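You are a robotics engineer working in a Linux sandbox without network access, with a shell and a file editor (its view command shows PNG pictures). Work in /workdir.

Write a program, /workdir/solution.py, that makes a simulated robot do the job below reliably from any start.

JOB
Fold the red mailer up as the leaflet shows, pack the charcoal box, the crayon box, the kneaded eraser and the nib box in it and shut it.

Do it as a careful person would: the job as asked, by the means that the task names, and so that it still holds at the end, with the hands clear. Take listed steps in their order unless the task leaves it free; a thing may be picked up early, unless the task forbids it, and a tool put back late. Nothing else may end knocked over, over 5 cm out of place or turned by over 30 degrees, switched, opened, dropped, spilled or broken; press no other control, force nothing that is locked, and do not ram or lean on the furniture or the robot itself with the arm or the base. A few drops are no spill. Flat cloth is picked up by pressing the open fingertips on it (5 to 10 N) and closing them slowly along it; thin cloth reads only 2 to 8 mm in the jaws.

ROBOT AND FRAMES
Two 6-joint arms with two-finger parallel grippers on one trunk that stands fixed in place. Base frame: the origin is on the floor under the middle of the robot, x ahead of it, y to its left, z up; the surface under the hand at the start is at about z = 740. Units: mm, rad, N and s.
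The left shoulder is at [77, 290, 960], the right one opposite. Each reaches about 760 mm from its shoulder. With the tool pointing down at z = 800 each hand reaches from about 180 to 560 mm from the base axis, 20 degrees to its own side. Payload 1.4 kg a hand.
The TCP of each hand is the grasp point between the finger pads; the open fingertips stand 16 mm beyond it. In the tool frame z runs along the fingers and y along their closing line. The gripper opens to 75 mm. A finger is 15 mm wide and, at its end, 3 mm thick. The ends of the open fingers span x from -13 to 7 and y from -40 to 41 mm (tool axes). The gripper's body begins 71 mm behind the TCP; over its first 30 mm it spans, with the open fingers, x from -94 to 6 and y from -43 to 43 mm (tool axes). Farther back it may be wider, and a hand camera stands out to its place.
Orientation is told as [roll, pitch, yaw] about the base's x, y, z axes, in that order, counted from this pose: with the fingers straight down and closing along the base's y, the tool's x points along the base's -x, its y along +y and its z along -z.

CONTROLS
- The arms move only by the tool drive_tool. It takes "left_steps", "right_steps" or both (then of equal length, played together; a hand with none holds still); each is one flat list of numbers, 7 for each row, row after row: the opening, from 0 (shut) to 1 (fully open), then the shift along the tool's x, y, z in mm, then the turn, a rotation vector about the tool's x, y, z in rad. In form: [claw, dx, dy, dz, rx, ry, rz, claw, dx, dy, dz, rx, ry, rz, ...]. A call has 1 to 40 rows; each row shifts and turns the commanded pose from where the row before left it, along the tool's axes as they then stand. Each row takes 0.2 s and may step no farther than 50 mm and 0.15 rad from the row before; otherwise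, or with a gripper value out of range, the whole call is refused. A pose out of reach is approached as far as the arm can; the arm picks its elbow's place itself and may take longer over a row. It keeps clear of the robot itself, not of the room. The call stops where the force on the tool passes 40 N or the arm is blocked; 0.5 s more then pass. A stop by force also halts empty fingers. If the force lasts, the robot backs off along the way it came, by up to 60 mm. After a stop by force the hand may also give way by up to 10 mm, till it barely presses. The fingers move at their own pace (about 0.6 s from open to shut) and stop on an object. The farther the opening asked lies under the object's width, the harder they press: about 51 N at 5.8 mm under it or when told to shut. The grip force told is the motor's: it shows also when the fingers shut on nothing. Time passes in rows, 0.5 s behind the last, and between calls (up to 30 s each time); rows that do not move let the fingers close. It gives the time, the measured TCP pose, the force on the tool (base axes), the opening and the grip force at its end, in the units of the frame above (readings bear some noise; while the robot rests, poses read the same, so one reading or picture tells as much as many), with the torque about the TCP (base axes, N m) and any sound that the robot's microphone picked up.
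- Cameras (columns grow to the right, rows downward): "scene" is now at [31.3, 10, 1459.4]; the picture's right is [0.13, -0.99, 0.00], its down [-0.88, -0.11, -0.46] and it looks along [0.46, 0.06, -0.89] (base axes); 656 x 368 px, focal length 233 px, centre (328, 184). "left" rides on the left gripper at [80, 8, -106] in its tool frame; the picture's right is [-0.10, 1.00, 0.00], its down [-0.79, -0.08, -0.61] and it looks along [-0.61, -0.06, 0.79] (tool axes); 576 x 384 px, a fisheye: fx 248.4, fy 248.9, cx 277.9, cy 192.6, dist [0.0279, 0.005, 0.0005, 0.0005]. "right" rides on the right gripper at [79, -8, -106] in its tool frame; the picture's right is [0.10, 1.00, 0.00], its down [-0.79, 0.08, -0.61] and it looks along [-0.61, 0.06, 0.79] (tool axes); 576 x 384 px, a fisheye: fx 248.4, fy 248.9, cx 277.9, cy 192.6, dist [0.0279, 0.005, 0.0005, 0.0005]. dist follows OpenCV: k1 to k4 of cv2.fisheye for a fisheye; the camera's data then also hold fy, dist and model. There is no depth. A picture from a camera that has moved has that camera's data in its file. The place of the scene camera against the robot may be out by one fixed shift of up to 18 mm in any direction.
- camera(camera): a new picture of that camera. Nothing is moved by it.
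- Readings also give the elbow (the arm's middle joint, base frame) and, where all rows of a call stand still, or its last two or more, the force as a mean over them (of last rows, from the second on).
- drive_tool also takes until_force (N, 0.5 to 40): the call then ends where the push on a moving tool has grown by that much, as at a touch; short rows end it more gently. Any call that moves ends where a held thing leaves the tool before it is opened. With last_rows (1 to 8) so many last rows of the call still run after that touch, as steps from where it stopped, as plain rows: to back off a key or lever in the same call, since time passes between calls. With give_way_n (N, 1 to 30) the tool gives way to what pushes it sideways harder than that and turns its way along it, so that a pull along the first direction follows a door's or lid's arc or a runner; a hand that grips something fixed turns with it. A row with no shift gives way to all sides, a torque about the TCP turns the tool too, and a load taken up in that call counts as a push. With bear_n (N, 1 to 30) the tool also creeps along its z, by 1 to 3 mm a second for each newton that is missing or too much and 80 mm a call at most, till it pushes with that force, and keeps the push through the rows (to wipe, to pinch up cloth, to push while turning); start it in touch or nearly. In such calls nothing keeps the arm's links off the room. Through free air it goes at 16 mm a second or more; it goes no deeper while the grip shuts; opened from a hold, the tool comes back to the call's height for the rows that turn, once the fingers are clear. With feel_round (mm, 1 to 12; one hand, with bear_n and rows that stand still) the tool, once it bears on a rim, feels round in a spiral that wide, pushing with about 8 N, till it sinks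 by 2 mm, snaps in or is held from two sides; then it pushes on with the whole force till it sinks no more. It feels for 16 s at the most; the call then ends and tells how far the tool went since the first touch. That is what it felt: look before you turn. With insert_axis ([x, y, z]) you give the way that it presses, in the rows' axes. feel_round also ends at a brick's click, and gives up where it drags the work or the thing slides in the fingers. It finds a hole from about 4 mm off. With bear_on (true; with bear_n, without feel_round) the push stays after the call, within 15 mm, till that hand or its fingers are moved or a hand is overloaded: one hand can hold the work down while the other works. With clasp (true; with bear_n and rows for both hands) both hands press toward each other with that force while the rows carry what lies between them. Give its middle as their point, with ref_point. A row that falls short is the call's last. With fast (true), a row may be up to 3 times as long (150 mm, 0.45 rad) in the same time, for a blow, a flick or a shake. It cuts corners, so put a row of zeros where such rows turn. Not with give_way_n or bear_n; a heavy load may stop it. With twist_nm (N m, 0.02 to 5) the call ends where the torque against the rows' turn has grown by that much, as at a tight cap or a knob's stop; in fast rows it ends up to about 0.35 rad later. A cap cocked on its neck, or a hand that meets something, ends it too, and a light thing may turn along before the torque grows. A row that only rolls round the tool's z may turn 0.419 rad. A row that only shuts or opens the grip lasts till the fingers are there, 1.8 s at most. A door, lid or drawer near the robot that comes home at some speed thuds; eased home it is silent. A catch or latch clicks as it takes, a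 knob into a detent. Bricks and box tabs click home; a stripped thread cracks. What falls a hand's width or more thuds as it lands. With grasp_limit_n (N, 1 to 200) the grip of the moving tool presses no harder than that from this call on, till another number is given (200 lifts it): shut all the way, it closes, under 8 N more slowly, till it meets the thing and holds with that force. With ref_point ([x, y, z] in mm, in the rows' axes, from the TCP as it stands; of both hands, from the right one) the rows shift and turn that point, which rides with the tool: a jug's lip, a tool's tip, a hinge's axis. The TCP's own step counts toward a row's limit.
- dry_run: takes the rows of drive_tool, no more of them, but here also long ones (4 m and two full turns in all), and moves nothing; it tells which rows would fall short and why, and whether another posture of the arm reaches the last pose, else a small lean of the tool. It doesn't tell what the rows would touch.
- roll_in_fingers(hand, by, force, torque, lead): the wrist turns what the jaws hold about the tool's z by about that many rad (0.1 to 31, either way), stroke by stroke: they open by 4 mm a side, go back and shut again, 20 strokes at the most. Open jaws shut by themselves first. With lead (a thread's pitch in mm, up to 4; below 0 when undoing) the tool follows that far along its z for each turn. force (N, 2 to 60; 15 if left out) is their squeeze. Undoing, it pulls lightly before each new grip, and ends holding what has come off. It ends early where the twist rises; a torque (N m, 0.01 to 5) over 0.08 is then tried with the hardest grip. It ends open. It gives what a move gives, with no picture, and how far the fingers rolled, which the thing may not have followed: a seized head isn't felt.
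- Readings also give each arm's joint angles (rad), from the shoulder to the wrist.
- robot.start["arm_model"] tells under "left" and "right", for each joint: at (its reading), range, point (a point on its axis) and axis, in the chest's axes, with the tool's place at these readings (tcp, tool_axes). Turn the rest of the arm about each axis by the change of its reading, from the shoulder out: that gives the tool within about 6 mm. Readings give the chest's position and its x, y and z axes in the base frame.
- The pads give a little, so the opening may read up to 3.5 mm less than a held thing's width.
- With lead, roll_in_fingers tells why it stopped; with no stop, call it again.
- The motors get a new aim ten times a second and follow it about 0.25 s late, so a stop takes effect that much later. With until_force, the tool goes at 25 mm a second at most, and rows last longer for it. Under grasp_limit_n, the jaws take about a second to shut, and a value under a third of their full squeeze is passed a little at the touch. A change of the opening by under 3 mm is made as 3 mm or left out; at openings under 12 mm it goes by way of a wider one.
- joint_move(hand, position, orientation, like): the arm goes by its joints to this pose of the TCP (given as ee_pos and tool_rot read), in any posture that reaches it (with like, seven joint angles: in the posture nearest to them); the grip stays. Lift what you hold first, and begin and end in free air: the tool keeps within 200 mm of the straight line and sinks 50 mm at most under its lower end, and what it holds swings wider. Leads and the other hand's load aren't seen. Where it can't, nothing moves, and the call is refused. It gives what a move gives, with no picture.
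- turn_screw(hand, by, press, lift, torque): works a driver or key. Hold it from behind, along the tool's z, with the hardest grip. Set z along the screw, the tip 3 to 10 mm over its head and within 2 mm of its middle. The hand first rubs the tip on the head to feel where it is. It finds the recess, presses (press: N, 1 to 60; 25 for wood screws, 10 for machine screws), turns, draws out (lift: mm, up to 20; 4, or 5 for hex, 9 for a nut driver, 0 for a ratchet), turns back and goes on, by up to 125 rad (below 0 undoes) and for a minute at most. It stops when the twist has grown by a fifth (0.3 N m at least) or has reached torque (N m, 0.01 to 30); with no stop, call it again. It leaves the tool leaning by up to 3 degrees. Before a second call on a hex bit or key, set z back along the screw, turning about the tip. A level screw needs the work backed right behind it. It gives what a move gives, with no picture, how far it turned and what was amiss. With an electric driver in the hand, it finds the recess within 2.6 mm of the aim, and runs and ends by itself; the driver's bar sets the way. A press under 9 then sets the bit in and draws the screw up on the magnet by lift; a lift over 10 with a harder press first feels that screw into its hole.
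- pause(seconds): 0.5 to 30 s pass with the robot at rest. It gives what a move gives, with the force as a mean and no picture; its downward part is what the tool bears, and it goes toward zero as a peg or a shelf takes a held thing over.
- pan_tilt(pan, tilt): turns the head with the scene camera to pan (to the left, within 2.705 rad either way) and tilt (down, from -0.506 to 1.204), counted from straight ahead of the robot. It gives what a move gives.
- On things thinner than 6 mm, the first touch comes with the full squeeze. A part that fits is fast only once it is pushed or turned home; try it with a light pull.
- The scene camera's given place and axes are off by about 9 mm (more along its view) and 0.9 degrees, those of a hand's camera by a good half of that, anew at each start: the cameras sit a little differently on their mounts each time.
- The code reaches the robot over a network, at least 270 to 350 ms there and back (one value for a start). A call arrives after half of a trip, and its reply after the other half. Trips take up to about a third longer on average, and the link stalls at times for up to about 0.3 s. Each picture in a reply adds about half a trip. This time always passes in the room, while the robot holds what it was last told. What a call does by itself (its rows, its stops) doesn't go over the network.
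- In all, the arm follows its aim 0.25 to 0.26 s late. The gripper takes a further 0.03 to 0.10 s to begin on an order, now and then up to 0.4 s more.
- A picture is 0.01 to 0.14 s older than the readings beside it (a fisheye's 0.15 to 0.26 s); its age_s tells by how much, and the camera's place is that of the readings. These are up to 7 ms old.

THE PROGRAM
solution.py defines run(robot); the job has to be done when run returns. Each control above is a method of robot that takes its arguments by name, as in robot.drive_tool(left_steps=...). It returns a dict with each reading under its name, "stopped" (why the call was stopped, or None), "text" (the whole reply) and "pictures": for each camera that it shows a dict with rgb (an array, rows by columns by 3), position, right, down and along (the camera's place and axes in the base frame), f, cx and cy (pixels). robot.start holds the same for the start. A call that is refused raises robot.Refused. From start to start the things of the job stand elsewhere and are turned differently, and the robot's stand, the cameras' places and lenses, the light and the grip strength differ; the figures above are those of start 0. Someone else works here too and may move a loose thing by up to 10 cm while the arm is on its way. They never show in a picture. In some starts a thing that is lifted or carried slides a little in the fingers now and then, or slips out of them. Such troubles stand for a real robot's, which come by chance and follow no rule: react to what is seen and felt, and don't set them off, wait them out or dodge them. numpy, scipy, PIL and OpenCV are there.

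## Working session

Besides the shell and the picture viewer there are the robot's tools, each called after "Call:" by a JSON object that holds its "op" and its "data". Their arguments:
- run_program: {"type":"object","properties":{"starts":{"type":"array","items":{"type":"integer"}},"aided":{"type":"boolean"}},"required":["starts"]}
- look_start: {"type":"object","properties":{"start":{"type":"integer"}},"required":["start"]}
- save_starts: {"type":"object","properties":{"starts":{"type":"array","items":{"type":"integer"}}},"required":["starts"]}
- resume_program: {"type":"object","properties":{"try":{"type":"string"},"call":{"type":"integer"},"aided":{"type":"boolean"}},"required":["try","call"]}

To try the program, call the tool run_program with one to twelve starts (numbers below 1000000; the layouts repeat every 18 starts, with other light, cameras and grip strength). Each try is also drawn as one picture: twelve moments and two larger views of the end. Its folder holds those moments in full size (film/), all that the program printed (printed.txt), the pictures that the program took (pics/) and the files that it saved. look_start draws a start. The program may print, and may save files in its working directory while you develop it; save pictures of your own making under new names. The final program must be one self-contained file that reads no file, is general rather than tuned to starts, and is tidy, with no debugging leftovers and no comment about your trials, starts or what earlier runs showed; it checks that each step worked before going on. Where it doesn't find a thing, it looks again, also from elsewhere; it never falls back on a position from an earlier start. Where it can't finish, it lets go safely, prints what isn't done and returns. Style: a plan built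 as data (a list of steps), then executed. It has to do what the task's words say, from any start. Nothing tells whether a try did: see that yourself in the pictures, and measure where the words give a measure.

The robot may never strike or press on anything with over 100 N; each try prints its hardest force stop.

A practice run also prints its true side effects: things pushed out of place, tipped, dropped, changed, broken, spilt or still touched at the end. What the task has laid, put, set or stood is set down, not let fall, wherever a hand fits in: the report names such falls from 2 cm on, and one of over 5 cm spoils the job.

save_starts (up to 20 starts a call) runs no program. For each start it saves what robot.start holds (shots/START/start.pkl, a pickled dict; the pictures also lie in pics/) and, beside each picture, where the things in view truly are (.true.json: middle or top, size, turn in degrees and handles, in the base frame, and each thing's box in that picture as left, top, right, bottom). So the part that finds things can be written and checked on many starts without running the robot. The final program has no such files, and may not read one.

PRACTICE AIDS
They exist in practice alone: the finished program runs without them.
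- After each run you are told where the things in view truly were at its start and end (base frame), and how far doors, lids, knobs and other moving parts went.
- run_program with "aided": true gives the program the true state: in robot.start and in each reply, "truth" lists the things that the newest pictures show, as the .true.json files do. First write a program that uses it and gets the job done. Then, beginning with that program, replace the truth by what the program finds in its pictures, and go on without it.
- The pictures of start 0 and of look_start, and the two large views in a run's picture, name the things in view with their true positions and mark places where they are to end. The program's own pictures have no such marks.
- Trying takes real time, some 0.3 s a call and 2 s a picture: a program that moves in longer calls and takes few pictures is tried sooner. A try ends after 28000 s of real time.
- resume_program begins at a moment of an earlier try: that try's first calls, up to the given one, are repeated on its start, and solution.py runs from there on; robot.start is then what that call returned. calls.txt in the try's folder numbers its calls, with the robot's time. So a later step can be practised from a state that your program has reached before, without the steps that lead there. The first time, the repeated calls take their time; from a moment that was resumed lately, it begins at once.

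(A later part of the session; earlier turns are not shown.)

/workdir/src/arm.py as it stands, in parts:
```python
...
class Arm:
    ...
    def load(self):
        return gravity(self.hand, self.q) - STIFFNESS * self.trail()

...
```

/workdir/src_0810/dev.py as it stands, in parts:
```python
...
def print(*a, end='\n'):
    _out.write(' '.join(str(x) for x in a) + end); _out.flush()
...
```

Call:
{"op": "run_program", "data": {"starts": [3,4,8,9,13,16], "aided": true}}

```text
start 3: the program ran to its end; ended at 782 s after 265 calls; force stops 0; side effects: none; picture: runs/079_start3/film.png
truly, at the start (base frame, mm): red mailer middle [354.0, -79.0, 741.0], turned -129.0 degrees; charcoal box middle [334.0, 308.0, 748.0], turned 150.0 degrees; red mailer inside top [358.0, -82.0, 743.0], turned -129.0 degrees; crayon box middle [348.0, -361.0, 748.0], turned 146.0 degrees; kneaded eraser middle [543.0, 112.0, 748.0], turned -139.0 degrees; nib box middle [482.0, -359.0, 748.0], turned 24.0 degrees; red mailer right back ear middle [341.0, -219.0, 741.0], turned to 0.0 degrees (shut 90.0, open 0.0); red mailer right wall top middle [258.0, -200.0, 741.0], turned to -0.0 degrees (shut 90.0, open 0.0); red mailer right outer wall middle [277.0, -177.0, 741.0], turned to -0.0 degrees (shut 90.0, open 0.0); red mailer right inner wall middle [240.0, -223.0, 741.0], turned to -0.0 degrees (shut 90.0, open 0.0); red mailer right lid wing middle [410.0, -259.0, 741.0], turned to 0.0 degrees (shut 90.0, open 0.0); red mailer right front ear middle [221.0, -123.0, 741.0], turned to -0.0 degrees (shut 90.0, open 0.0); red mailer back wall middle [416.0, -128.0, 741.0], turned to -0.0 degrees (shut 90.0, open 0.0); red mailer lid middle [475.0,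 -175.0, 741.0], turned to -0.0 degrees (shut 90.0, open 0.0); red mailer front wall middle [294.0, -31.0, 741.0], turned to 0.0 degrees (shut 90.0, open 0.0); red mailer left front ear middle [368.0, 60.0, 741.0], turned to -0.0 degrees (shut 90.0, open 0.0)
truly, at the end (base frame, mm): red mailer middle [352.0, -105.0, 742.0], turned -62.0 degrees; charcoal box middle [334.0, 308.0, 748.0], turned 150.0 degrees; red mailer inside top [355.0, -103.0, 743.0], turned -62.0 degrees; crayon box middle [372.0, -383.0, 748.0], turned -179.0 degrees; kneaded eraser middle [531.0, 219.0, 748.0], turned -30.0 degrees; nib box middle [482.0, -359.0, 748.0], turned 24.0 degrees; red mailer right front ear middle [340.0, -245.0, 742.0], turned to 0.1 degrees (shut 90.0, open 0.0); red mailer right inner wall middle [439.0, -267.0, 742.0], turned to -0.0 degrees (shut 90.0, open 0.0); red mailer right wall top middle [425.0, -241.0, 742.0], turned to -0.0 degrees (shut 90.0, open 0.0); red mailer right outer wall middle [411.0, -215.0, 742.0], turned to 0.0 degrees (shut 90.0, open 0.0); red mailer front wall middle [283.0, -142.0, 742.0], turned to -0.0 degrees (shut 90.0, open 0.0); red mailer right back ear middle [475.0, -172.0, 742.0], turned to 0.1 degrees (shut 90.0, open 0.0); red mailer back wall middle [421.0, -68.0, 742.0], turned to 0.0 degrees (shut 90.0, open 0.0); red mailer left inner wall middle [264.0, 57.0, 742.0], turned to -0.0 degrees (shut 90.0, open 0.0); red mailer left lid wing middle [438.0, 62.0, 742.0], turned to 0.0 degrees (shut 90.0, open 0.0); red mailer right lid wing middle [537.0, -121.0, 753.0], turned to 38.4 degrees (shut 90.0, open 0.0)
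truly, parts that move: red mailer right back ear turns from 90 (shut) to 0 (open) degrees: 0 at the start, 0 to 0.1 on the way, 0.1 at the end; red mailer right wall top turns from 90 (shut) to 0 (open) degrees: -0 at the start, -0 to -0 on the way, -0 at the end; red mailer right outer wall turns from 90 (shut) to 0 (open) degrees: -0 at the start, -0 to -0 on the way, 0 at the end; red mailer right inner wall turns from 90 (shut) to 0 (open) degrees: -0 at the start, -0 to -0 on the way, -0 at the end; red mailer right lid wing turns from 90 (shut) to 0 (open) degrees: 0 at the start, 0 to 71.3 on the way, 38.4 at the end; red mailer right front ear turns from 90 (shut) to 0 (open) degrees: -0 at the start, -0 to 0.1 on the way, 0.1 at the end; red mailer back wall turns from 90 (shut) to 0 (open) degrees: -0 at the start, -0 to 0.2 on the way, 0 at the end; red mailer lid turns from 90 (shut) to 0 (open) degrees: -0 at the start, -0.3 to 0.1 on the way, -0 at the end

start 4: the program ran to its end; ended at 829 s after 308 calls; force stops 0; side effects: none; picture: runs/079_start4/film.png
truly, at the start (base frame, mm): red mailer middle [486.0, -78.0, 741.0], turned 139.0 degrees; charcoal box middle [588.0, 147.0, 748.0], turned -32.0 degrees; red mailer inside top [484.0, -81.0, 743.0], turned 139.0 degrees; crayon box middle [408.0, -434.0, 748.0], turned -154.0 degrees; kneaded eraser middle [657.0, 52.0, 748.0], turned -87.0 degrees; nib box middle [548.0, -340.0, 748.0], turned 42.0 degrees; red mailer tuck flap middle [339.0, -250.0, 741.0], turned to -0.0 degrees (shut 90.0, open 0.0); red mailer lid middle [386.0, -195.0, 741.0], turned to -0.0 degrees (shut 90.0, open 0.0); red mailer right lid wing middle [305.0, -127.0, 741.0], turned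 to 0.0 degrees (shut 90.0, open 0.0); red mailer left lid wing middle [466.0, -265.0, 741.0], turned to 0.0 degrees (shut 90.0, open 0.0); red mailer back wall middle [436.0, -137.0, 741.0], turned to -0.0 degrees (shut 90.0, open 0.0); red mailer right back ear middle [347.0, -60.0, 741.0], turned to 0.0 degrees (shut 90.0, open 0.0); red mailer left back ear middle [526.0, -212.0, 741.0], turned to 0.0 degrees (shut 90.0, open 0.0); red mailer right outer wall middle [391.0, 4.0, 741.0], turned to -0.0 degrees (shut 90.0, open 0.0); red mailer right wall top middle [369.0, 23.0, 741.0], turned to -0.0 degrees (shut 90.0, open 0.0); red mailer left outer wall middle [581.0, -159.0, 741.0], turned to -0.0 degrees (shut 90.0, open 0.0)
truly, at the end (base frame, mm): red mailer middle [421.0, 4.0, 741.0], turned -90.0 degrees; charcoal box middle [597.0, 230.0, 748.0], turned 2.0 degrees; red mailer inside top [425.0, 4.0, 743.0], turned -90.0 degrees; crayon box middle [408.0, -434.0, 748.0], turned -154.0 degrees; kneaded eraser middle [567.0, 303.0, 748.0], turned -28.0 degrees; nib box middle [548.0, -340.0, 748.0], turned 42.0 degrees; red mailer right inner wall middle [423.0, -180.0, 743.0], turned to -0.0 degrees (shut 90.0, open 0.0); red mailer right wall top middle [422.0, -151.0, 742.0], turned to -0.0 degrees (shut 90.0, open 0.0); red mailer right lid wing middle [476.0, -102.0, 845.0], turned to 0.1 degrees (shut 90.0, open 0.0); red mailer left lid wing middle [474.0, 110.0, 845.0], turned to 1.3 degrees (shut 90.0, open 0.0); red mailer left wall top middle [421.0, 99.0, 794.0], turned to 94.0 degrees (shut 90.0, open 0.0); red mailer right front ear middle [392.0, -95.0, 767.0], turned to 82.1 degrees (shut 90.0, open 0.0); red mailer right outer wall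 middle [422.0, -121.0, 742.0], turned to 1.0 degrees (shut 90.0, open 0.0); red mailer left outer wall middle [421.0, 102.0, 768.0], turned to 89.5 degrees (shut 90.0, open 0.0); red mailer left inner wall middle [421.0, 95.0, 768.0], turned to 85.2 degrees (shut 90.0, open 0.0); red mailer right back ear middle [452.0, -95.0, 767.0], turned to 80.6 degrees (shut 90.0, open 0.0)
truly, parts that move: red mailer tuck flap turns from 90 (shut) to 0 (open) degrees: -0 at the start, -23.8 to 41.7 on the way, 0.4 at the end; red mailer lid turns from 90 (shut) to 0 (open) degrees: -0 at the start, -6.3 to 5 on the way, 1 at the end; red mailer right lid wing turns from 90 (shut) to 0 (open) degrees: 0 at the start, 0 to 0.1 on the way, 0.1 at the end; red mailer left lid wing turns from 90 (shut) to 0 (open) degrees: 0 at the start, 0 to 6.8 on the way, 1.3 at the end; red mailer back wall turns from 90 (shut) to 0 (open) degrees: -0 at the start, -0 to 141.4 on the way, 88.4 at the end; red mailer right back ear turns from 90 (shut) to 0 (open) degrees: 0 at the start, -14.1 to 140.9 on the way, 80.6 at the end; red mailer left back ear turns from 90 (shut) to 0 (open) degrees: 0 at the start, -14.1 to 145.6 on the way, 90 at the end; red mailer right outer wall turns from 90 (shut) to 0 (open) degrees: -0 at the start, -0 to 6.9 on the way, 1 at the end

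start 8: the program ran to its end; ended at 767 s after 287 calls; force stops 0; side effects: none; picture: runs/079_start8/film.png
truly, at the start (base frame, mm): red mailer middle [409.0, 67.0, 741.0], turned 111.0 degrees; charcoal box middle [368.0, 353.0, 748.0], turned 37.0 degrees; red mailer inside top [405.0, 65.0, 743.0], turned 111.0 degrees; crayon box middle [407.0, -269.0, 748.0], turned 60.0 degrees; kneaded eraser middle [481.0, 293.0, 748.0], turned 76.0 degrees; nib box middle [485.0, -312.0, 748.0], turned -100.0 degrees; red mailer left lid wing middle [302.0, -88.0, 741.0], turned to 0.0 degrees (shut 90.0, open 0.0); red mailer right inner wall middle [343.0, 239.0, 741.0], turned to 0.0 degrees (shut 90.0, open 0.0); red mailer right wall top middle [353.0, 211.0, 741.0], turned to 0.0 degrees (shut 90.0, open 0.0); red mailer right outer wall middle [364.0, 184.0, 741.0], turned to -0.0 degrees (shut 90.0, open 0.0); red mailer left back ear middle [379.0, -70.0, 741.0], turned to 0.0 degrees (shut 90.0, open 0.0); red mailer right back ear middle [295.0, 149.0, 741.0], turned to 0.0 degrees (shut 90.0, open 0.0); red mailer right front ear middle [438.0, 204.0, 741.0], turned to -0.0 degrees (shut 90.0, open 0.0); red mailer lid middle [264.0, 12.0, 741.0], turned to -0.0 degrees (shut 90.0, open 0.0); red mailer left outer wall middle [453.0, -50.0, 741.0], turned to -0.0 degrees (shut 90.0, open 0.0); red mailer left wall top middle [464.0, -78.0, 741.0], turned to -0.0 degrees (shut 90.0, open 0.0)
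truly, at the end (base frame, mm): red mailer middle [428.0, 4.0, 741.0], turned -90.0 degrees; charcoal box middle [368.0, 353.0, 748.0], turned 37.0 degrees; red mailer inside top [432.0, 4.0, 743.0], turned -90.0 degrees; crayon box middle [399.0, -376.0, 748.0], turned 1.0 degrees; kneaded eraser middle [481.0, 293.0, 748.0], turned 76.0 degrees; nib box middle [485.0, -312.0, 748.0], turned -100.0 degrees; red mailer right inner wall middle [429.0, -180.0, 743.0], turned to -0.0 degrees (shut 90.0, open 0.0); red mailer right wall top middle [428.0, -151.0, 742.0], turned to -0.0 degrees (shut 90.0, open 0.0); red mailer right lid wing middle [482.0, -102.0, 845.0], turned to 0.1 degrees (shut 90.0, open 0.0); red mailer left lid wing middle [480.0, 110.0, 845.0], turned to 1.3 degrees (shut 90.0, open 0.0); red mailer left wall top middle [428.0, 99.0, 794.0], turned to 94.1 degrees (shut 90.0, open 0.0); red mailer right front ear middle [399.0, -93.0, 767.0], turned to 85.3 degrees (shut 90.0, open 0.0); red mailer right outer wall middle [428.0, -121.0, 742.0], turned to 1.0 degrees (shut 90.0, open 0.0); red mailer left outer wall middle [428.0, 103.0, 768.0], turned to 89.5 degrees (shut 90.0, open 0.0); red mailer left inner wall middle [428.0, 95.0, 768.0], turned to 85.1 degrees (shut 90.0, open 0.0); red mailer right back ear middle [458.0, -93.0, 767.0], turned to 84.0 degrees (shut 90.0, open 0.0)
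truly, parts that move: red mailer left lid wing turns from 90 (shut) to 0 (open) degrees: 0 at the start, 0 to 6.8 on the way, 1.3 at the end; red mailer right inner wall turns from 90 (shut) to 0 (open) degrees: 0 at the start, 0 to 0 on the way, -0 at the end; red mailer right wall top turns from 90 (shut) to 0 (open) degrees: 0 at the start, 0 to 0 on the way, -0 at the end; red mailer right outer wall turns from 90 (shut) to 0 (open) degrees: -0 at the start, -0 to 7.1 on the way, 1 at the end; red mailer left back ear turns from 90 (shut) to 0 (open) degrees: 0 at the start, -20.5 to 143 on the way, 89.4 at the end; red mailer right back ear turns from 90 (shut) to 0 (open) degrees: 0 at the start, -20.5 to 146.8 on the way, 84 at the end; red mailer right front ear turns from 90 (shut) to 0 (open) degrees: -0 at the start, -0 to 148.9 on the way, 85.3 at the end; red mailer lid turns from 90 (shut) to 0 (open) degrees: -0 at the start, -9.8 to 4.6 on the way, 1.1 at the end

start 9: the program ran to its end; ended at 881 s after 332 calls; force stops 0; side effects: none; picture: runs/079_start9/film.png
truly, at the start (base frame, mm): red mailer middle [460.0, 33.0, 741.0], turned -61.0 degrees; charcoal box middle [580.0, 281.0, 748.0], turned 8.0 degrees; red mailer inside top [463.0, 35.0, 743.0], turned -61.0 degrees; crayon box middle [564.0, -234.0, 748.0], turned 174.0 degrees; kneaded eraser middle [702.0, 268.0, 748.0], turned -73.0 degrees; nib box middle [554.0, -408.0, 748.0], turned -143.0 degrees; red mailer left inner wall middle [371.0, 194.0, 741.0], turned to -0.0 degrees (shut 90.0, open 0.0); red mailer left wall top middle [385.0, 168.0, 741.0], turned to -0.0 degrees (shut 90.0, open 0.0); red mailer left outer wall middle [399.0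, 142.0, 741.0], turned to -0.0 degrees (shut 90.0, open 0.0); red mailer left front ear middle [336.0, 98.0, 741.0], turned to -0.0 degrees (shut 90.0, open 0.0); red mailer right front ear middle [450.0, -107.0, 741.0], turned to -0.0 degrees (shut 90.0, open 0.0); red mailer left back ear middle [470.0, 173.0, 741.0], turned to 0.0 degrees (shut 90.0, open 0.0); red mailer front wall middle [392.0, -5.0, 741.0], turned to 0.0 degrees (shut 90.0, open 0.0); red mailer right outer wall middle [520.0, -76.0, 741.0], turned to -0.0 degrees (shut 90.0, open 0.0); red mailer right wall top middle [535.0, -103.0, 741.0], turned to -0.0 degrees (shut 90.0, open 0.0); red mailer left lid wing middle [544.0, 201.0, 741.0], turned to 0.0 degrees (shut 90.0, open 0.0)
truly, at the end (base frame, mm): red mailer middle [448.0, 2.0, 741.0], turned -87.0 degrees; charcoal box middle [580.0, 281.0, 748.0], turned 8.0 degrees; red mailer inside top [452.0, 3.0, 743.0], turned -87.0 degrees; crayon box middle [623.0, -294.0, 748.0], turned -150.0 degrees; kneaded eraser middle [501.0, 348.0, 748.0], turned -29.0 degrees; nib box middle [554.0, -408.0, 748.0], turned -143.0 degrees; red mailer left wall top middle [441.0, 134.0, 786.0], turned to 38.0 degrees (shut 90.0, open 0.0); red mailer right inner wall middle [458.0, -181.0, 743.0], turned to -0.0 degrees (shut 90.0, open 0.0); red mailer left inner wall middle [442.0, 110.0, 799.0], turned to 68.8 degrees (shut 90.0, open 0.0); red mailer right wall top middle [457.0, -152.0, 742.0], turned to 0.0 degrees (shut 90.0, open 0.0); red mailer right front ear middle [405.0, -97.0, 775.0], turned to 84.1 degrees (shut 90.0, open 0.0); red mailer left front ear middle [395.0, 96.0, 775.0], turned to 85.1 degrees (shut 90.0, open 0.0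); red mailer left lid wing middle [509.0, 112.0, 844.0], turned to 1.4 degrees (shut 90.0, open 0.0); red mailer left outer wall middle [442.0, 117.0, 762.0], turned to 51.4 degrees (shut 90.0, open 0.0); red mailer right outer wall middle [455.0, -122.0, 742.0], turned to 0.7 degrees (shut 90.0, open 0.0); red mailer right lid wing middle [521.0, -100.0, 844.0], turned to 0.0 degrees (shut 90.0, open 0.0)
truly, parts that move: red mailer left inner wall turns from 90 (shut) to 0 (open) degrees: -0 at the start, -0 to 116.2 on the way, 68.8 at the end; red mailer left wall top turns from 90 (shut) to 0 (open) degrees: -0 at the start, -0 to 70.3 on the way, 38 at the end; red mailer left outer wall turns from 90 (shut) to 0 (open) degrees: -0 at the start, -0.1 to 90.5 on the way, 51.4 at the end; red mailer left front ear turns from 90 (shut) to 0 (open) degrees: -0 at the start, -0 to 148.3 on the way, 85.1 at the end; red mailer right front ear turns from 90 (shut) to 0 (open) degrees: -0 at the start, -0 to 146.7 on the way, 84.1 at the end; red mailer left back ear turns from 90 (shut) to 0 (open) degrees: 0 at the start, -10.5 to 147.1 on the way, 84.3 at the end; red mailer front wall turns from 90 (shut) to 0 (open) degrees: 0 at the start, -1.7 to 94.8 on the way, 54.1 at the end; red mailer right outer wall turns from 90 (shut) to 0 (open) degrees: -0 at the start, -0 to 7 on the way, 0.7 at the end

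start 13: the program ran to its end; ended at 919 s after 277 calls; force stops 0; side effects: none; picture: runs/079_start13/film.png
truly, at the start (base frame, mm): red mailer middle [410.0, -9.0, 741.0], turned -172.0 degrees; charcoal box middle [511.0, 220.0, 748.0], turned -67.0 degrees; red mailer inside top [411.0, -13.0, 743.0], turned -172.0 degrees; crayon box middle [605.0, -222.0, 748.0], turned 176.0 degrees; kneaded eraser middle [362.0, 239.0, 748.0], turned -34.0 degrees; nib box middle [453.0, -325.0, 748.0], turned -81.0 degrees; red mailer right back ear middle [305.0, -102.0, 741.0], turned to 0.0 degrees (shut 90.0, open 0.0); red mailer right lid wing middle [327.0, -178.0, 741.0], turned to 0.0 degrees (shut 90.0, open 0.0); red mailer right outer wall middle [286.0, -27.0, 741.0], turned to -0.0 degrees (shut 90.0, open 0.0); red mailer right wall top middle [257.0, -31.0, 741.0], turned to -0.0 degrees (shut 90.0, open 0.0); red mailer front wall middle [399.0, 68.0, 741.0], turned to 0.0 degrees (shut 90.0, open 0.0); red mailer right inner wall middle [228.0, -35.0, 741.0], turned to -0.0 degrees (shut 90.0, open 0.0); red mailer back wall middle [421.0, -87.0, 741.0], turned to -0.0 degrees (shut 90.0, open 0.0); red mailer lid middle [432.0, -162.0, 741.0], turned to -0.0 degrees (shut 90.0, open 0.0); red mailer right front ear middle [283.0, 50.0, 741.0], turned to -0.0 degrees (shut 90.0, open 0.0); red mailer tuck flap middle [442.0, -234.0, 741.0], turned to -0.0 degrees (shut 90.0, open 0.0)
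truly, at the end (base frame, mm): red mailer middle [410.0, -11.0, 742.0], turned -172.0 degrees; charcoal box middle [511.0, 220.0, 748.0], turned -67.0 degrees; red mailer inside top [410.0, -15.0, 743.0], turned -172.0 degrees; crayon box middle [601.0, -279.0, 748.0], turned -150.0 degrees; kneaded eraser middle [381.0, 305.0, 748.0], turned 2.0 degrees; nib box middle [461.0, -358.0, 748.0], turned 31.0 degrees; red mailer right lid wing middle [327.0, -180.0, 742.0], turned to 0.0 degrees (shut 90.0, open 0.0); red mailer tuck flap middle [443.0, -236.0, 742.0], turned to -0.0 degrees (shut 90.0, open 0.0); red mailer lid middle [432.0, -164.0, 742.0], turned to 0.0 degrees (shut 90.0, open 0.0); red mailer right back ear middle [305.0, -103.0, 742.0], turned to 0.0 degrees (shut 90.0, open 0.0); red mailer back wall middle [421.0, -88.0, 742.0], turned to -0.0 degrees (shut 90.0, open 0.0); red mailer front wall middle [399.0, 66.0, 742.0], turned to 0.0 degrees (shut 90.0, open 0.0); red mailer left lid wing middle [537.0, -149.0, 742.0], turned to 0.0 degrees (shut 90.0, open 0.0); red mailer right front ear middle [283.0, 48.0, 742.0], turned to 0.0 degrees (shut 90.0, open 0.0); red mailer right outer wall middle [286.0, -29.0, 742.0], turned to 0.0 degrees (shut 90.0, open 0.0); red mailer right wall top middle [257.0, -33.0, 742.0], turned to -0.0 degrees (shut 90.0, open 0.0)
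truly, parts that move: red mailer right back ear turns from 90 (shut) to 0 (open) degrees: 0 at the start, 0 to 0 on the way, 0 at the end; red mailer right lid wing turns from 90 (shut) to 0 (open) degrees: 0 at the start, 0 to 0 on the way, 0 at the end; red mailer right outer wall turns from 90 (shut) to 0 (open) degrees: -0 at the start, -0 to -0 on the way, 0 at the end; red mailer right wall top turns from 90 (shut) to 0 (open) degrees: -0 at the start, -0 to -0 on the way, -0 at the end; red mailer front wall turns from 90 (shut) to 0 (open) degrees: 0 at the start, 0 to 0 on the way, 0 at the end; red mailer right inner wall turns from 90 (shut) to 0 (open) degrees: -0 at the start, -0 to -0 on the way, -0 at the end; red mailer back wall turns from 90 (shut) to 0 (open) degrees: -0 at the start, -0 to -0 on the way, -0 at the end; red mailer lid turns from 90 (shut) to 0 (open) degrees: -0 at the start, -0 to -0 on the way, 0 at the end

start 16: the program ran to its end; ended at 1157 s after 416 calls; force stops 0; side effects: none; picture: runs/079_start16/film.png
truly, at the start (base frame, mm): red mailer middle [329.0, -65.0, 741.0], turned -67.0 degrees; charcoal box middle [449.0, 250.0, 748.0], turned 47.0 degrees; red mailer inside top [333.0, -64.0, 743.0], turned -67.0 degrees; crayon box middle [503.0, -308.0, 748.0], turned 82.0 degrees; kneaded eraser middle [566.0, 144.0, 748.0], turned -131.0 degrees; nib box middle [347.0, -343.0, 748.0], turned 138.0 degrees; red mailer right front ear middle [305.0, -203.0, 741.0], turned to -0.0 degrees (shut 90.0, open 0.0); red mailer front wall middle [258.0, -96.0, 741.0], turned to 0.0 degrees (shut 90.0, open 0.0); red mailer right outer wall middle [378.0, -180.0, 741.0], turned to -0.0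 degrees (shut 90.0, open 0.0); red mailer right wall top middle [390.0, -208.0, 741.0], turned to -0.0 degrees (shut 90.0, open 0.0); red mailer right inner wall middle [402.0, -234.0, 741.0], turned to 0.0 degrees (shut 90.0, open 0.0); red mailer right back ear middle [446.0, -143.0, 741.0], turned to 0.0 degrees (shut 90.0, open 0.0); red mailer back wall middle [401.0, -35.0, 741.0], turned to -0.0 degrees (shut 90.0, open 0.0); red mailer left front ear middle [213.0, 12.0, 741.0], turned to -0.0 degrees (shut 90.0, open 0.0); red mailer left outer wall middle [280.0, 50.0, 741.0], turned to -0.0 degrees (shut 90.0, open 0.0); red mailer right lid wing middle [514.0, -102.0, 741.0], turned to 0.0 degrees (shut 90.0, open 0.0)
truly, at the end (base frame, mm): red mailer middle [428.0, -10.0, 742.0], turned -91.0 degrees; charcoal box middle [459.0, 294.0, 748.0], turned -1.0 degrees; red mailer inside top [432.0, -10.0, 743.0], turned -91.0 degrees; crayon box middle [522.0, -327.0, 748.0], turned -1.0 degrees; kneaded eraser middle [566.0, 144.0, 748.0], turned -131.0 degrees; nib box middle [348.0, -383.0, 748.0], turned -151.0 degrees; red mailer right inner wall middle [424.0, -193.0, 744.0], turned to 0.9 degrees (shut 90.0, open 0.0); red mailer right wall top middle [424.0, -164.0, 742.0], turned to 1.1 degrees (shut 90.0, open 0.0); red mailer right lid wing middle [468.0, -113.0, 845.0], turned to 34.2 degrees (shut 90.0, open 0.0); red mailer left lid wing middle [484.0, 95.0, 845.0], turned to 1.4 degrees (shut 90.0, open 0.0); red mailer left wall top middle [430.0, 86.0, 794.0], turned to 94.9 degrees (shut 90.0, open 0.0); red mailer right front ear middle [396.0, -106.0, 767.0], turned to 84.9 degrees (shut 90.0, open 0.0); red mailer right outer wall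 middle [425.0, -134.0, 742.0], turned to 0.9 degrees (shut 90.0, open 0.0); red mailer left outer wall middle [431.0, 89.0, 768.0], turned to 89.5 degrees (shut 90.0, open 0.0); red mailer left inner wall middle [430.0, 82.0, 768.0], turned to 84.3 degrees (shut 90.0, open 0.0); red mailer right back ear middle [456.0, -108.0, 767.0], turned to 83.0 degrees (shut 90.0, open 0.0)
truly, parts that move: red mailer right front ear turns from 90 (shut) to 0 (open) degrees: -0 at the start, -0 to 148.2 on the way, 84.9 at the end; red mailer front wall turns from 90 (shut) to 0 (open) degrees: 0 at the start, -0.1 to 95.1 on the way, 89 at the end; red mailer right outer wall turns from 90 (shut) to 0 (open) degrees: -0 at the start, -0.7 to 6.8 on the way, 0.9 at the end; red mailer right wall top turns from 90 (shut) to 0 (open) degrees: -0 at the start, -0 to 1.3 on the way, 1.1 at the end; red mailer right inner wall turns from 90 (shut) to 0 (open) degrees: 0 at the start, 0 to 1 on the way, 0.9 at the end; red mailer right back ear turns from 90 (shut) to 0 (open) degrees: 0 at the start, -14.7 to 144.9 on the way, 83 at the end; red mailer back wall turns from 90 (shut) to 0 (open) degrees: -0 at the start, -0 to 141.7 on the way, 88.4 at the end; red mailer left front ear turns from 90 (shut) to 0 (open) degrees: -0 at the start, -0 to 145.2 on the way, 89.4 at the end
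```

```bash
cd /workdir; cat out.sh; for s in 3 13; do echo "#### $s"; grep -v "seek" runs/079_start$s/printed.txt | cut -c1-150 | head -48; done
```

```text
#!/bin/bash
# out.sh [start [run]]
cd /workdir/runs; r=${2:-$(ls | tail -1 | cut -c1-3)}
if [ -z "$1" ]; then for d in ${r}_*; do echo "##### $d"; grep -v '^ *[0-9]* TEXT \[.sound' $d/out.txt | tail -${N:-8} | cut -c1-${W:-200}; done; else cut -c1-${W:-200} ${r}_start$1/out.txt; fi
#### 3
#### 13
```

```bash
cd /workdir && for s in 3 13; do echo "#### $s"; grep -v "seek" runs/079_start$s/out.txt | cut -c1-130 | grep -A32 -m1 "slide the"; done
```

```text
#### 3
== 83 slide the mailer round t=212
  86 closed l off [ 0 -1  1] F [  5   0 -22] w 62.8 | true [-2  0  0]  
  88 pry l off [-7 -3 -1] F [  4  -1 -20] w 45.3 | true [-2  0  0]  {'front ear L': 44}
  94 look q 0.90 moved [0 1 0] {'front ear L': 18} | true [0 1 1]  {'front ear L': 19}
== 94 slide the mailer round t=250
  96 taken l off [3 0 4] F [ 0  0 -2] w 2.1 | true [ 9 -2  1]  {'front ear L': 40}
  98 slid l off [-4 11  8] F [ 1  0 -5] w 2.1 | true [-3 10  1]  {'front ear L': 70}
 105 look q 0.92 moved [6 5 2] {'front ear L': 35} | true [0 1 1]  {'front ear L': 35}
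== 105 slide the mailer round t=282
 108 closed r off [-3 -1  2] F [ -5   1 -24] w 59.6 | true [2 1 0]  
 110 pry r off [ 7 -3 -2] F [ -3   0 -21] w 40.5 | true [1 0 0]  {'wing R': 43}
 116 look q 0.90 moved [0 0 0] {'wing R': 18} | true [-1  1  1]  {'wing R': 18}
== 116 slide the mailer round t=317
 118 taken r off [-2  3  3] F [ 1 -1  0] w 2.1 | true [ 0 -9  2]  {'wing R': 41}
 120 slid r off [6 7 4] F [-1  0 -2] w 2.1 | true [ 8 -3  1]  {'wing R': 71}
 127 look q 0.92 moved [ 1 -7  2] {'wing R': 38} | true [1 1 0]  {'wing R': 38}
== 127 slide the mailer round t=353
 129 TEXT ['right hand out of reach, approached as far as the arm can: row 10 (row 10: ']
slide the mailer round: a move was cut short: out of reach
    ['slide_round:1190', 'pry:1133', 'go:939', 'move:1884']
 138 look q 0.92 moved [-1  0  0] {'front': -1, 'tuck': 0, 'front ear L': 34, 'wing L': 0, 'front ear R': 2, 'wing R': 39} | true 
== 138 slide the mailer round t=382
 140 TEXT ['right hand out of reach, approached as far as the arm can: row 10 (row 10: ']
slide the mailer round: a move was cut short: out of reach
    ['slide_round:1190', 'pry:1133', 'go:939', 'move:1884']
 149 look q 0.92 moved [-1  0  0] {'front': -1, 'tuck': 1, 'front ear L': 34, 'wing L': 0, 'front ear R': 2, 'wing R': 38} | true 
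== 149 slide the mailer round t=417
 151 TEXT ['right hand out of reach, approached as far as the arm can: row 10 (row 10: ']
slide the mailer round: a move was cut short: out of reach
    ['slide_round:1190', 'pry:1133', 'go:939', 'move:1884']
 160 look q 0.92 moved [0 0 0] {'front': -1, 'tuck': 1, 'front ear L': 34, 'wing L': 0, 'front ear R': 1, 'wing R': 38} | true [1 
== 160 slide the mailer round t=452
 162 TEXT ['right hand out of reach, approached as far as the arm can: row 10 (row 10: ']
#### 13
== 95 slide the mailer round t=245
  97 TEXT ['left hand out of reach, approached as far as the arm can: row 10 (row 10: t']
slide the mailer round: a move was cut short: out of reach
    ['slide_round:1190', 'pry:1133', 'go:939', 'move:1884']
 106 look q 0.93 moved [0 0 0] {'front': 0, 'tuck': 1, 'front ear L': 0, 'wing L': 0, 'front ear R': 1, 'wing R': 2} | true [0 1 0
== 106 slide the mailer round t=281
 108 TEXT ['left hand out of reach, approached as far as the arm can: row 10 (row 10: t']
slide the mailer round: a move was cut short: out of reach
    ['slide_round:1190', 'pry:1133', 'go:939', 'move:1884']
 117 look q 0.93 moved [0 0 0] {'front': 1, 'tuck': 0, 'front ear L': 0, 'wing L': 0, 'front ear R': 1, 'wing R': 1} | true [0 1 0
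== 117 slide the mailer round t=322
 119 TEXT ['left hand out of reach, approached as far as the arm can: row 10 (row 10: t']
slide the mailer round: a move was cut short: out of reach
    ['slide_round:1190', 'pry:1133', 'go:939', 'move:1884']
 128 look q 0.93 moved [0 0 0] {'front': 1, 'tuck': 1, 'front ear L': 0, 'wing L': 0, 'front ear R': 0, 'wing R': 2} | true [0 0 0
== 128 slide the mailer round t=364
 130 TEXT ['left hand out of reach, approached as far as the arm can: row 10 (row 10: t']
slide the mailer round: a move was cut short: out of reach
    ['slide_round:1190', 'pry:1133', 'go:939', 'move:1884']
 139 look q 0.93 moved [0 0 0] {'front': 1, 'tuck': 1, 'front ear L': 0, 'wing L': 0, 'front ear R': 1, 'wing R': 2} | true [0 1 0
== 139 slide the mailer round t=404
 141 TEXT ['left hand out of reach, approached as far as the arm can: row 10 (row 10: t']
slide the mailer round: a move was cut short: out of reach
    ['slide_round:1190', 'pry:1133', 'go:939', 'move:1884']
 150 look q 0.94 moved [0 0 0] {'front': 1, 'tuck': 0, 'front ear L': 0, 'wing L': 0, 'front ear R': 1, 'wing R': 1} | true [0 1 0
== 150 slide the mailer round t=446
 152 TEXT ['left hand out of reach, approached as far as the arm can: row 10 (row 10: t']
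slide the mailer round: a move was cut short: out of reach
    ['slide_round:1190', 'pry:1133', 'go:939', 'move:1884']
 161 look q 0.93 moved [0 0 0] {'front': 1, 'tuck': 1, 'front ear L': 0, 'wing L': 0, 'front ear R': 1, 'wing R': 1} | true [0 1 0
== 161 slide the mailer round t=488
 163 TEXT ['left hand out of reach, approached as far as the arm can: row 10 (row 10: t']
slide the mailer round: a move was cut short: out of reach
```

```bash
cd /workdir && cat src/kin.py; cat > /tmp/a.py <<'E'
import pickle,numpy as np
for s,n in ((3,129),(13,97)):
    L=pickle.load(open(f'/workdir/runs/079_start{s}/log.pkl','rb'));L=L[0] if isinstance(L,tuple) else L
    r=L[n][2];print([l for l in r['text'].split('\n') if 'reach' in l]);h='right' if s==3 else 'left'
    for k in (n-1,n): print({x:L[k][2][h+'_'+x] for x in ('ee_pos','tool_rot','joint angles','elbow')})
E
python /tmp/a.py; for s in 4 8 9 16; do echo "#### $s"; grep -v "seek\|sound" runs/079_start$s/out.txt | cut -c1-150 | tail -14; done
```

```text
import copy
import re
from collections import namedtuple
from contextlib import suppress
from functools import partial
from itertools import product

import numpy as np
import cv2
from scipy.ndimage import gaussian_filter1d
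from scipy.spatial.transform import Rotation as Rot

HANDS = ('left', 'right')
SIDE = {'left': 1.0, 'right': -1.0}
DOWN = np.diag([-1.0, 1.0, -1.0])
EX, EY, EZ = np.eye(3)
UPPER, FORE, FORE_BEND, WRIST, PALM, CRANK = 264.0, 252.2, 0.2402, 74.0, 166.3, 44.0
Q_LOW = np.array([-2.58, -1.53, 0.04, -1.53, 0.04, -2.05])
Q_HIGH = np.array([3.01, 2.05, 3.05, 1.53, 3.10, 2.05])


def unit(v):
    v = np.asarray(v, float)
    return v / np.linalg.norm(v)


def turn(v):
    return cv2.Rodrigues(np.asarray(v, float))[0]


def rotvec(R):
    return Rot.from_matrix(R).as_rotvec()


def pose(R=None, p=(0, 0, 0)):
    T = np.eye(4)
    if R is not None:
        T[:3, :3] = R
    T[:3, 3] = p
    return T


def inv(T):
    return pose(T[:3, :3].T, -T[:3, :3].T @ T[:3, 3])


def apply(T, points):
    return np.asarray(points, float) @ T[:3, :3].T + T[:3, 3]


def read_pose(reply, hand):
    return pose(Rot.from_euler('xyz', reply[hand + '_tool_rot']).as_matrix() @ DOWN, reply[hand + '_ee_pos'])


def chain(hand, q):
    """Tool pose, joint axes and points on them for six joint angles."""
    s = SIDE[hand]
    out = np.array([np.cos(q[0]), -s * np.sin(q[0]), 0.0])
    n = np.array([-out[1], out[0], 0.0])

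    def way(a):
        return np.sin(a) * out + np.cos(a) * EZ
    foot = np.array([60.0, 300.0 * s, 960.0])
    shoulder = foot + 20.0 * out
    elbow = shoulder + UPPER * way(q[1])
    wrist = elbow + FORE * way(q[1] + q[2] - FORE_BEND)
    pitch = q[1] + q[2] + q[3]
    d, a = way(pitch), way(pitch - np.pi / 2)
    knuckle = wrist + WRIST * d
    R = turn(s * a * (q[4] - np.pi / 2)) @ np.column_stack([-a, n, d]) @ turn(-s * q[5] * EZ)
    T = pose(R, knuckle + PALM * R[:, 2] + CRANK * R[:, 0])
    axes = np.array([-s * EZ, n, n, n, s * a, -s * R[:, 2]])
    return T, axes, np.array([foot, shoulder, elbow, wrist, knuckle, knuckle])


def forward(hand, q):
    return chain(hand, q)[0]


def jacobian(hand, q):
    T, axes, points = chain(hand, q)
    return np.vstack([np.cross(axes, T[:3, 3] - points).T, axes.T])


def joints(hand, T):
    """Joint angles for a tool pose and how far (rad) they are from the nearest limit."""
    s = SIDE[hand]
    R = T[:3, :3]
    k = T[:3, 3] - PALM * R[:, 2] - CRANK * R[:, 0] - np.array([60.0, 300.0 * s, 960.0])
    out = unit([k[0], k[1], 0.0])
    n = np.array([-out[1], out[0], 0.0])
    pitch = np.arctan2(R[:, 2] @ out, R[2, 2]) % (2 * np.pi)
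    d = np.sin(pitch) * out + np.cos(pitch) * EZ
    a = -np.cos(pitch) * out + np.sin(pitch) * EZ
    swing = np.arcsin(np.clip(R[:, 2] @ n, -1, 1))
    rest = (turn(a * swing) @ np.column_stack([-a, n, d])).T @ R
    w = k - WRIST * d - 20.0 * out
    r = np.linalg.norm(w)
    c = (r * r - UPPER ** 2 - FORE ** 2) / (2 * UPPER * FORE)
    bend = np.arccos(np.clip(c, -1, 1))
    q1 = np.arctan2(w @ out, w[2]) - np.arctan2(FORE * np.sin(bend), UPPER + FORE * np.cos(bend))
    q2 = bend + FORE_BEND
    q = np.array([-s * np.arctan2(out[1], out[0]), q1, q2, pitch - q1 - q2,
                  np.pi / 2 + s * swing, -s * np.arctan2(rest[1, 0], rest[0, 0])])
    return q, min((q - Q_LOW).min(), (Q_HIGH - q).min(), (UPPER + FORE - 8.0 - r) / 200.0)
["right hand out of reach, approached as far as the arm can: row 10 (row 10: the arm would meet the robot's body; short by 5.0 mm and 0.017 rad)"]
{'ee_pos': [339.6, -249.5, 768.0], 'tool_rot': [0.058, -0.562, 0.484], 'joint angles': [0.075, 0.232, 0.0, 2.641, -0.234, 1.304, -0.356], 'elbow': [140.0, -294.0, 1216.9]}
{'ee_pos': [336.0, -253.0, 757.6], 'tool_rot': [0.04, -0.546, 0.497], 'joint angles': [0.077, 0.272, 0.0, 2.653, -0.276, 1.319, -0.37], 'elbow': [151.0, -292.9, 1214.1]}
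["left hand out of reach, approached as far as the arm can: row 10 (row 10: the arm would meet the robot's body; short by 7.0 mm and 0.017 rad)"]
{'ee_pos': [353.0, 64.1, 765.0], 'tool_rot': [-0.019, -0.529, 0.164], 'joint angles': [0.771, 0.522, 0.0, 2.131, 0.138, 1.976, 0.859], 'elbow': [169.0, 193.9, 1188.8]}
{'ee_pos': [350.4, 68.0, 753.6], 'tool_rot': [0.012, -0.525, 0.133], 'joint angles': [0.773, 0.555, 0.0, 2.138, 0.113, 1.984, 0.838], 'elbow': [173.7, 189.1, 1184.0]}
#### 4
 273 look q 0.93 moved [ 1 -1  0] {'back ear L': 85} | true [ 0 -2  1]  
== 273 roll the left wall in t=735
 275 square l off [1 6 2] F [ 0 -1  0] w 0.0 | true [ 0 -2  1]  {'wing L': 7, 'lid': 4, 'back ear L': 83}
 281 look q 0.93 moved [-1  0  0] {'back': 84} | true [ 1 -2  1]  {'lid': 1, 'back': 84}
 285 up l off [1 1 0] F [1 0 0] w 9.9 | true [ 2 -1  1]  {'wing L': 1, 'back ear L': 90, 'front ear L': 90, 'outer L': 90, 'top L': 10, 'inner L': 8}
 288 168 l off [ 6 -6 -2] F [-3  1 -5] w 26.3 | true [ 2 -1  1]  {'front': 89, 'top L': 86, 'inner L': 79}
 292 TEXT ['stopped in row 4 (left hand): the held thing left the tool; the commanded p']
 293 TEXT ['heard: click']
 293 stroke l off [ 2 -4 -5] F [-1  0  2] w 9.4 | true [2 0 0]  {'top L': 80, 'inner L': 100}
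 295 off l off [ 1 -1 -2] F [0 0 0] w 32.5 | true [2 0 0]  
 297 pressed l off [ 0 -2  2] F [  0   1 -25] w 0.0 | true [2 0 0]  {'top L': 94, 'inner L': 85}
 302 look q 0.86 moved [-1  3  0] {'outer L': 112, 'top L': 48, 'inner L': 48} | true [ 2 -3  0]  {'back': 88}
FAILED roll the left wall in
cpu 114
#### 8
 249 ear l off [-5  1 -5] F [ 1  1 -1] w 0.0 | true [ 1 -2  0]  {'back ear L': 143}
 254 look q 0.89 moved [0 0 0] {'back ear L': 83} | true [ 0 -1  0]  
== 254 roll the left wall in t=675
 256 square l off [1 7 1] F [ 0 -1  0] w 0.0 | true [ 0 -1  0]  {'wing L': 7, 'back ear L': 82, 'lid': 4}
 262 look q 0.93 moved [0 0 0] {'back': 86} | true [ 1 -1  0]  {'back': 85}
 266 up l off [ 0  0 -1] F [ 1 -1  1] w 10.0 | true [1 1 0]  {'wing L': 1, 'back ear L': 90, 'front ear L': 90, 'outer L': 90, 'top L': 10, 'inner L':
 269 168 l off [ 7 -9 -4] F [-3  2 -4] w 26.4 | true [1 1 0]  {'front': 89, 'top L': 90, 'inner L': 74}
 272 TEXT ['heard: click']
 272 stroke l off [ 1 -3  7] F [ 0  4 -6] w 9.2 | true [2 2 0]  {'top L': 82, 'inner L': 98}
 274 off l off [2 3 1] F [0 0 0] w 32.2 | true [2 2 0]  
 276 pressed l off [ 5 -1 -2] F [ -1   0 -22] w 0.0 | true [2 2 0]  {'top L': 94, 'inner L': 85}
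 281 look q 0.87 moved [0 3 0] {'lid': 3, 'outer L': 112, 'top L': 39, 'inner L': 39} | true [ 2 -2  0]  {'back': 88, 'lid': 1}
FAILED roll the left wall in
cpu 78
#### 9
== 293 roll the left wall in t=772
 295 square l off [0 6 0] F [ 0 -1  0] w 0.0 | true [ 1 -3 -1] z 1 tilt 1 {'back ear L': 84, 'wing L': 7}
 301 look q 0.91 moved [-1  0  0] {'back': 83} | true [ 2 -3 -1]  {'back': 82}
 305 up l off [-1  1 -4] F [ 1 -1  2] w 9.9 | true [ 3 -4  0]  {'inner L': 7, 'top L': 9, 'outer L': 90, 'back ear L': 90, 'front ear L': 90, 'wing L'
 308 168 l off [ -2 -11  -9] F [-3  0 -2] w 26.3 | true [ 3 -4  0]  {'inner L': 108, 'top L': 70, 'front': 89}
 311 stroke l off [ 2 -9 -7] F [-1  0  4] w 9.1 | true [ 3 -3 -1]  {'inner L': 112}
 315 TEXT ['stopped in row 25 (left hand): the held thing left the tool; the commanded ']
 315 stroke l off [  2 -10  -6] F [-1  1  2] w 9.4 | true [ 3 -4 -1]  {'top L': 66}
 317 stroke l off [ 1 -2  6] F [ 1  4 -5] w 8.6 | true [ 3 -4 -1]  {'inner L': 116}
 319 off l off [-2 -3 -2] F [0 0 2] w 31.7 | true [ 3 -4 -1]  {'inner L': 69, 'top L': 38, 'outer L': 52, 'back ear L': 84, 'front ear L': 86}
 321 pressed l off [ 5 -2 -1] F [ -1   0 -23] w 0.0 | true [ 3 -4 -1]  {'inner L': 79, 'back ear L': 90}
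 326 look q 0.88 moved [2 0 0] {'back': 82, 'outer L': 51, 'top L': 54, 'inner L': 54} | true [ 1 -4  0]  {'inner L': 69}
FAILED roll the left wall in
cpu 118
#### 16
 381 look q 0.90 moved [0 0 0] {'back ear L': 82} | true [1 0 0]  
== 381 roll the left wall in t=1062
 383 square l off [ 0  7 -1] F [ 0 -1  1] w 0.0 | true [1 0 0]  {'wing L': 6, 'back ear L': 82}
 389 look q 0.91 moved [-1  0  0] {'back': 85} | true [1 0 1]  {'back': 84}
 393 up l off [-1  2 -4] F [ 1 -2  1] w 9.9 | true [-1  3  1]  {'inner L': 8, 'top L': 10, 'wing L': 1, 'back ear L': 90, 'outer L': 90, 'front ear L'
 396 168 l off [ 6 -9 -6] F [-4  1 -3] w 26.5 | true [-1  3  1]  {'inner L': 79, 'front': 88, 'top L': 86}
 400 TEXT ['stopped in row 3 (left hand): the held thing left the tool; the commanded p']
 401 TEXT ['heard: click']
 401 stroke l off [-2 -5 -3] F [-1  0  2] w 9.4 | true [-1  4  1]  {'inner L': 100, 'top L': 81}
 403 off l off [ 0  0 -1] F [0 0 1] w 32.5 | true [-1  4  1]  
 405 pressed l off [ 3 -1 -1] F [  0   0 -23] w 0.0 | true [-1  4  1]  {'inner L': 84, 'top L': 95}
 410 look q 0.83 moved [-2  5  0] {'lid': 3, 'outer L': 112, 'top L': 48, 'inner L': 48} | true [ 1 -1  1]  {'back': 88}
FAILED roll the left wall in
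cpu 168
```

```bash
cd /workdir && for s in 4 8 9 16; do echo "#### $s"; grep -v "seek\|sound" runs/079_start$s/out.txt | grep -A13 -m1 "raise the back" | grep -v "taken\|==" | cut -c1-170; grep -o "'back': [0-9]*" runs/079_start$s/out.txt | cut -c9- | tr '\n' ' '; grep -c "== .*slide" runs/079_start$s/out.txt; done; grep -v "seek\|sound" runs/079_start16/out.txt | sed -n '/slide the/,/raise the back/p' | grep -v "closed\|==" | cut -c1-140
```

```text
#### 4
 183 drawn l off [8 8 2] F [-1 -4  4] w 2.3 | true [0 1 1]  {'tuck': -24, 'back': 93}
 190 under l off [-1  1 -3] F [0 0 0] w 0.0 | true [-2 -5  1]  {'tuck': 3, 'back': 52}
 192 110 l off [-3 -4  0] F [ 0 -3  0] w 0.0 | true [-2 -5  1]  {'back': 105}
 195 164 l off [-3 10  9] F [  1  -8 -18] w 0.0 | true [-2 -5  1]  {'lid': -6, 'back ear L': -14, 'back': 141, 'back ear R': -14}
 202 look q 0.89 moved [-4 -7  0] {'back': 78, 'lid': 0, 'tuck': 0, 'back ear L': -1, 'back ear R': 2} | true [0 1 1]  {'lid': -1, 'back ear L': -1, 'back': 79}
 207 97 r off [1 2 2] F [ 0 -1 -2] w 2.6 | true [-1  3  0]  {'front': 94}
 216 look q 0.90 moved [-2  3  0] {'front': 54, 'wing R': 4} | true [1 1 0]  {'front': 54}
 225 look q 0.85 moved [ 5 -1  0] {'lid': 0} | true [ 0 -2  0]  
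93 52 105 141 78 79 76 84 84 88 5
#### 8
 164 drawn l off [5 7 0] F [ 0 -4  3] w 2.0 | true [-1 -1  0]  {'back': 93, 'tuck': -25}
 171 under l off [ 0  2 -4] F [0 0 0] w 0.0 | true [-2 -6  0]  {'back': 52, 'lid': 1, 'front': 34, 'tuck': 3}
 173 110 l off [0 0 0] F [ 1 -6 -4] w 0.0 | true [-2 -6  0]  {'back': 102}
 176 164 l off [-3  5  9] F [  2  -9 -21] w 0.0 | true [-2 -6  0]  {'back ear R': -20, 'back ear L': -20, 'back': 144, 'lid': -10, 'tuck': -1}
 183 look q 0.85 moved [-1 -5  0] {'back': 81, 'lid': 0, 'tuck': -2, 'back ear L': -10, 'wing L': 4, 'back ear R': -8} | true [-1 -1  0]  {'back ear L': -9, 'lid': -1}
 188 97 r off [0 1 1] F [ 0 -1 -3] w 2.4 | true [-1  0  0]  {'front': 95}
 197 look q 0.85 moved [-1  2  0] {'front': 53, 'tuck': 3, 'wing R': 3} ERR wing L +4 | true [-1 -1  0]  {'front': 52}
 206 look q 0.91 moved [-1  3  0] {'tuck': -1, 'wing L': 1, 'wing R': 1} | true [1 0 0]  
3 0 93 52 102 144 81 80 75 76 86 85 88 7
#### 9
 203 drawn l off [8 3 0] F [-1 -2  5] w 2.1 | true [-3  0  2]  {'back': 95, 'lid': 6, 'tuck': -29}
 210 under l off [ 2 -2 -2] F [0 0 0] w 0.0 | true [-2 -5  2]  {'back': 54, 'lid': 1, 'tuck': 4}
 212 110 l off [ 0  0 -3] F [ 0 -5 -2] w 0.0 | true [-2 -5  2]  {'back': 104}
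 215 164 l off [-3 13  5] F [  1  -8 -18] w 0.0 | true [-2 -5  2]  {'back ear L': -10, 'back': 140, 'lid': -4, 'tuck': 0, 'back ear R': -10}
 222 look q 0.82 moved [-2 -5  2] {'back': 79, 'lid': -1, 'tuck': -1, 'back ear L': -1, 'back ear R': 12} | true [-1 -1  0]  {'back ear L': -1, 'back': 79, 'lid': -1}
 227 97 r off [0 0 0] F [-1 -1  0] w 2.6 | true [-5 -1 -1] z 1 tilt 1 {'front': 95}
 236 look q 0.83 moved [-6 -1  0] {'front': 54} | true [-2 -1  0]  {'front': 54}
 245 look q 0.87 moved [ 6 -1 -1]  | true [1 0 0]  
95 54 104 140 79 79 75 83 82 82 5
#### 16
 268 drawn l off [10  5  1] F [-2 -2  5] w 2.1 | true [0 1 2]  {'lid': 6, 'back': 95, 'tuck': -29}
 275 under l off [ 2  1 -4] F [ 0 -1 -1] w 0.0 | true [-2 -3  1]  {'lid': 1, 'back': 53, 'tuck': 4}
 277 110 l off [ 0  0 -4] F [ 0 -3  0] w 0.0 | true [-2 -3  1]  {'back': 104}
 280 164 l off [ -8  33 -14] F [  1  -9 -17] w 0.0 | true [-2 -3  1]  {'back': 94}
 287 look q 0.86 moved [-5 -5  0] {'back': 52, 'lid': -2, 'tuck': 4, 'back ear L': -2, 'back ear R': -1} | true [ 2 -1  0]  {'back': 52}
 291 under l off [ 2  1 -3] F [0 0 0] w 0.0 | true [ 2 -1  0]  
 293 110 l off [ 0 -1 -3] F [ 0 -4 -2] w 0.0 | true [ 2 -1  0]  {'back': 108}
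 296 164 l off [-2 11  7] F [  1 -10 -20] w 0.0 | true [ 2 -1  0]  {'back ear R': -15, 'back ear L': -15, 'lid': -6, 'back': 142, 'tuck': 0}
 303 look q 0.84 moved [ 1 -1  0] {'back': 81, 'lid': -2, 'tuck': 0, 'back ear L': -3, 'back ear R': -1} | true [1 0 0]  {'back ear L': -2, 'lid': -1}
95 53 104 94 52 52 108 142 81 79 75 76 85 84 88 13
 110 pry r off [7 1 1] F [ -4  -2 -21] w 39.8 | true [1 1 0]  {'wing R': 42}
 116 look q 0.91 moved [ 0 -1  0] {'wing R': 18} | true [-1  1  1]  
 118 taken r off [-2  2  5] F [ 0  0 -2] w 1.8 | true [-8 -2  1]  
 120 slid r off [-3  3  8] F [ 1  0 -3] w 1.8 | true [-9  1  0]  {'wing R': 68}
 127 look q 0.90 moved [-11   0   1] {'wing R': 35} | true [0 1 0]  
 132 TEXT ['right hand out of reach, approached as far as the arm can: row 18 (row 18: ']
slide the mailer round: a move was cut short: out of reach
    ['slide_round:1190', 'pry:1136', 'go:939', 'move:1884']
 141 look q 0.92 moved [1 0 0] {'front': -1, 'tuck': 0, 'front ear L': 27, 'wing L': 0, 'front ear R': 18, 'wing R': 34} | true [1 1 0]  {'f
 143 taken r off [-4  3  5] F [ 0 -1 -2] w 1.8 | true [-9 -4 -1]  {'front ear R': 40}
 145 slid r off [-15   0   8] F [ 2  1 -7] w 1.8 | true [-19  -8  -1]  {'front ear R': 65}
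 152 look q 0.92 moved [-20  -9  -1] {'front ear R': 33} | true [1 1 1]  {'front ear R': 33}
 157 pry l off [  4 -11  -4] F [  0  -2 -21] w 43.4 | true [1 3 1]  
 163 look q 0.93 moved [-1  3  0] {'tuck': 0} | true [2 0 1]  
 168 pry l off [  3 -13  -2] F [  1  -1 -22] w 43.7 | true [1 4 1]  
 174 look q 0.92 moved [0 2 0] {'tuck': 1} | true [1 0 1]  
 179 pry l off [  2 -14  -2] F [  2  -1 -22] w 44.7 | true [1 3 1]  
 185 look q 0.92 moved [0 2 0] {'tuck': 1} | true [1 1 0]  
 190 pry l off [  3 -11  -3] F [  1  -1 -22] w 44.2 | true [1 3 1]  
 196 look q 0.92 moved [0 2 0] {'tuck': 0} | true [1 1 0]  
 201 pry l off [  2 -10  -4] F [  1  -2 -22] w 44.2 | true [1 3 1]  
 207 look q 0.93 moved [0 3 0] {'tuck': 1} | true [1 1 0]  
 212 pry l off [  1 -10  -5] F [  1  -2 -21] w 42.6 | true [1 3 0]  
 218 look q 0.93 moved [0 3 0] {'tuck': 1} | true [1 1 0]  
 223 pry l off [ 3 -9 -5] F [  0  -2 -20] w 41.6 | true [0 3 0]  
 229 look q 0.93 moved [0 2 0] {'tuck': 2} | true [1 1 0]  
 234 pry l off [ 2  2 -5] F [ -1  -5 -19] w 43.4 | true [1 2 0]  {'tuck': 43}
 240 look q 0.93 moved [0 0 0] {'tuck': 16} | true [1 1 0]  {'tuck': 18}
 242 taken l off [ 2 -2  4] F [ 0  0 -2] w 2.3 | true [-6 -2  0]  {'tuck': 38}
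 244 slid l off [ 5 -3  2] F [-1  1  0] w 2.3 | true [-6 -3 -1]  {'tuck': 68}
 251 look q 0.91 moved [ -8 -10   0] {'tuck': 33} | true [2 0 0]  {'tuck': 36}
 256 pry r off [-2 -2  0] F [  0   3 -21] w 52.0 | true [2 0 0]  {'front': 16}
 262 look q 0.91 moved [0 0 0] {'front': 15} | true [1 0 0]  
```

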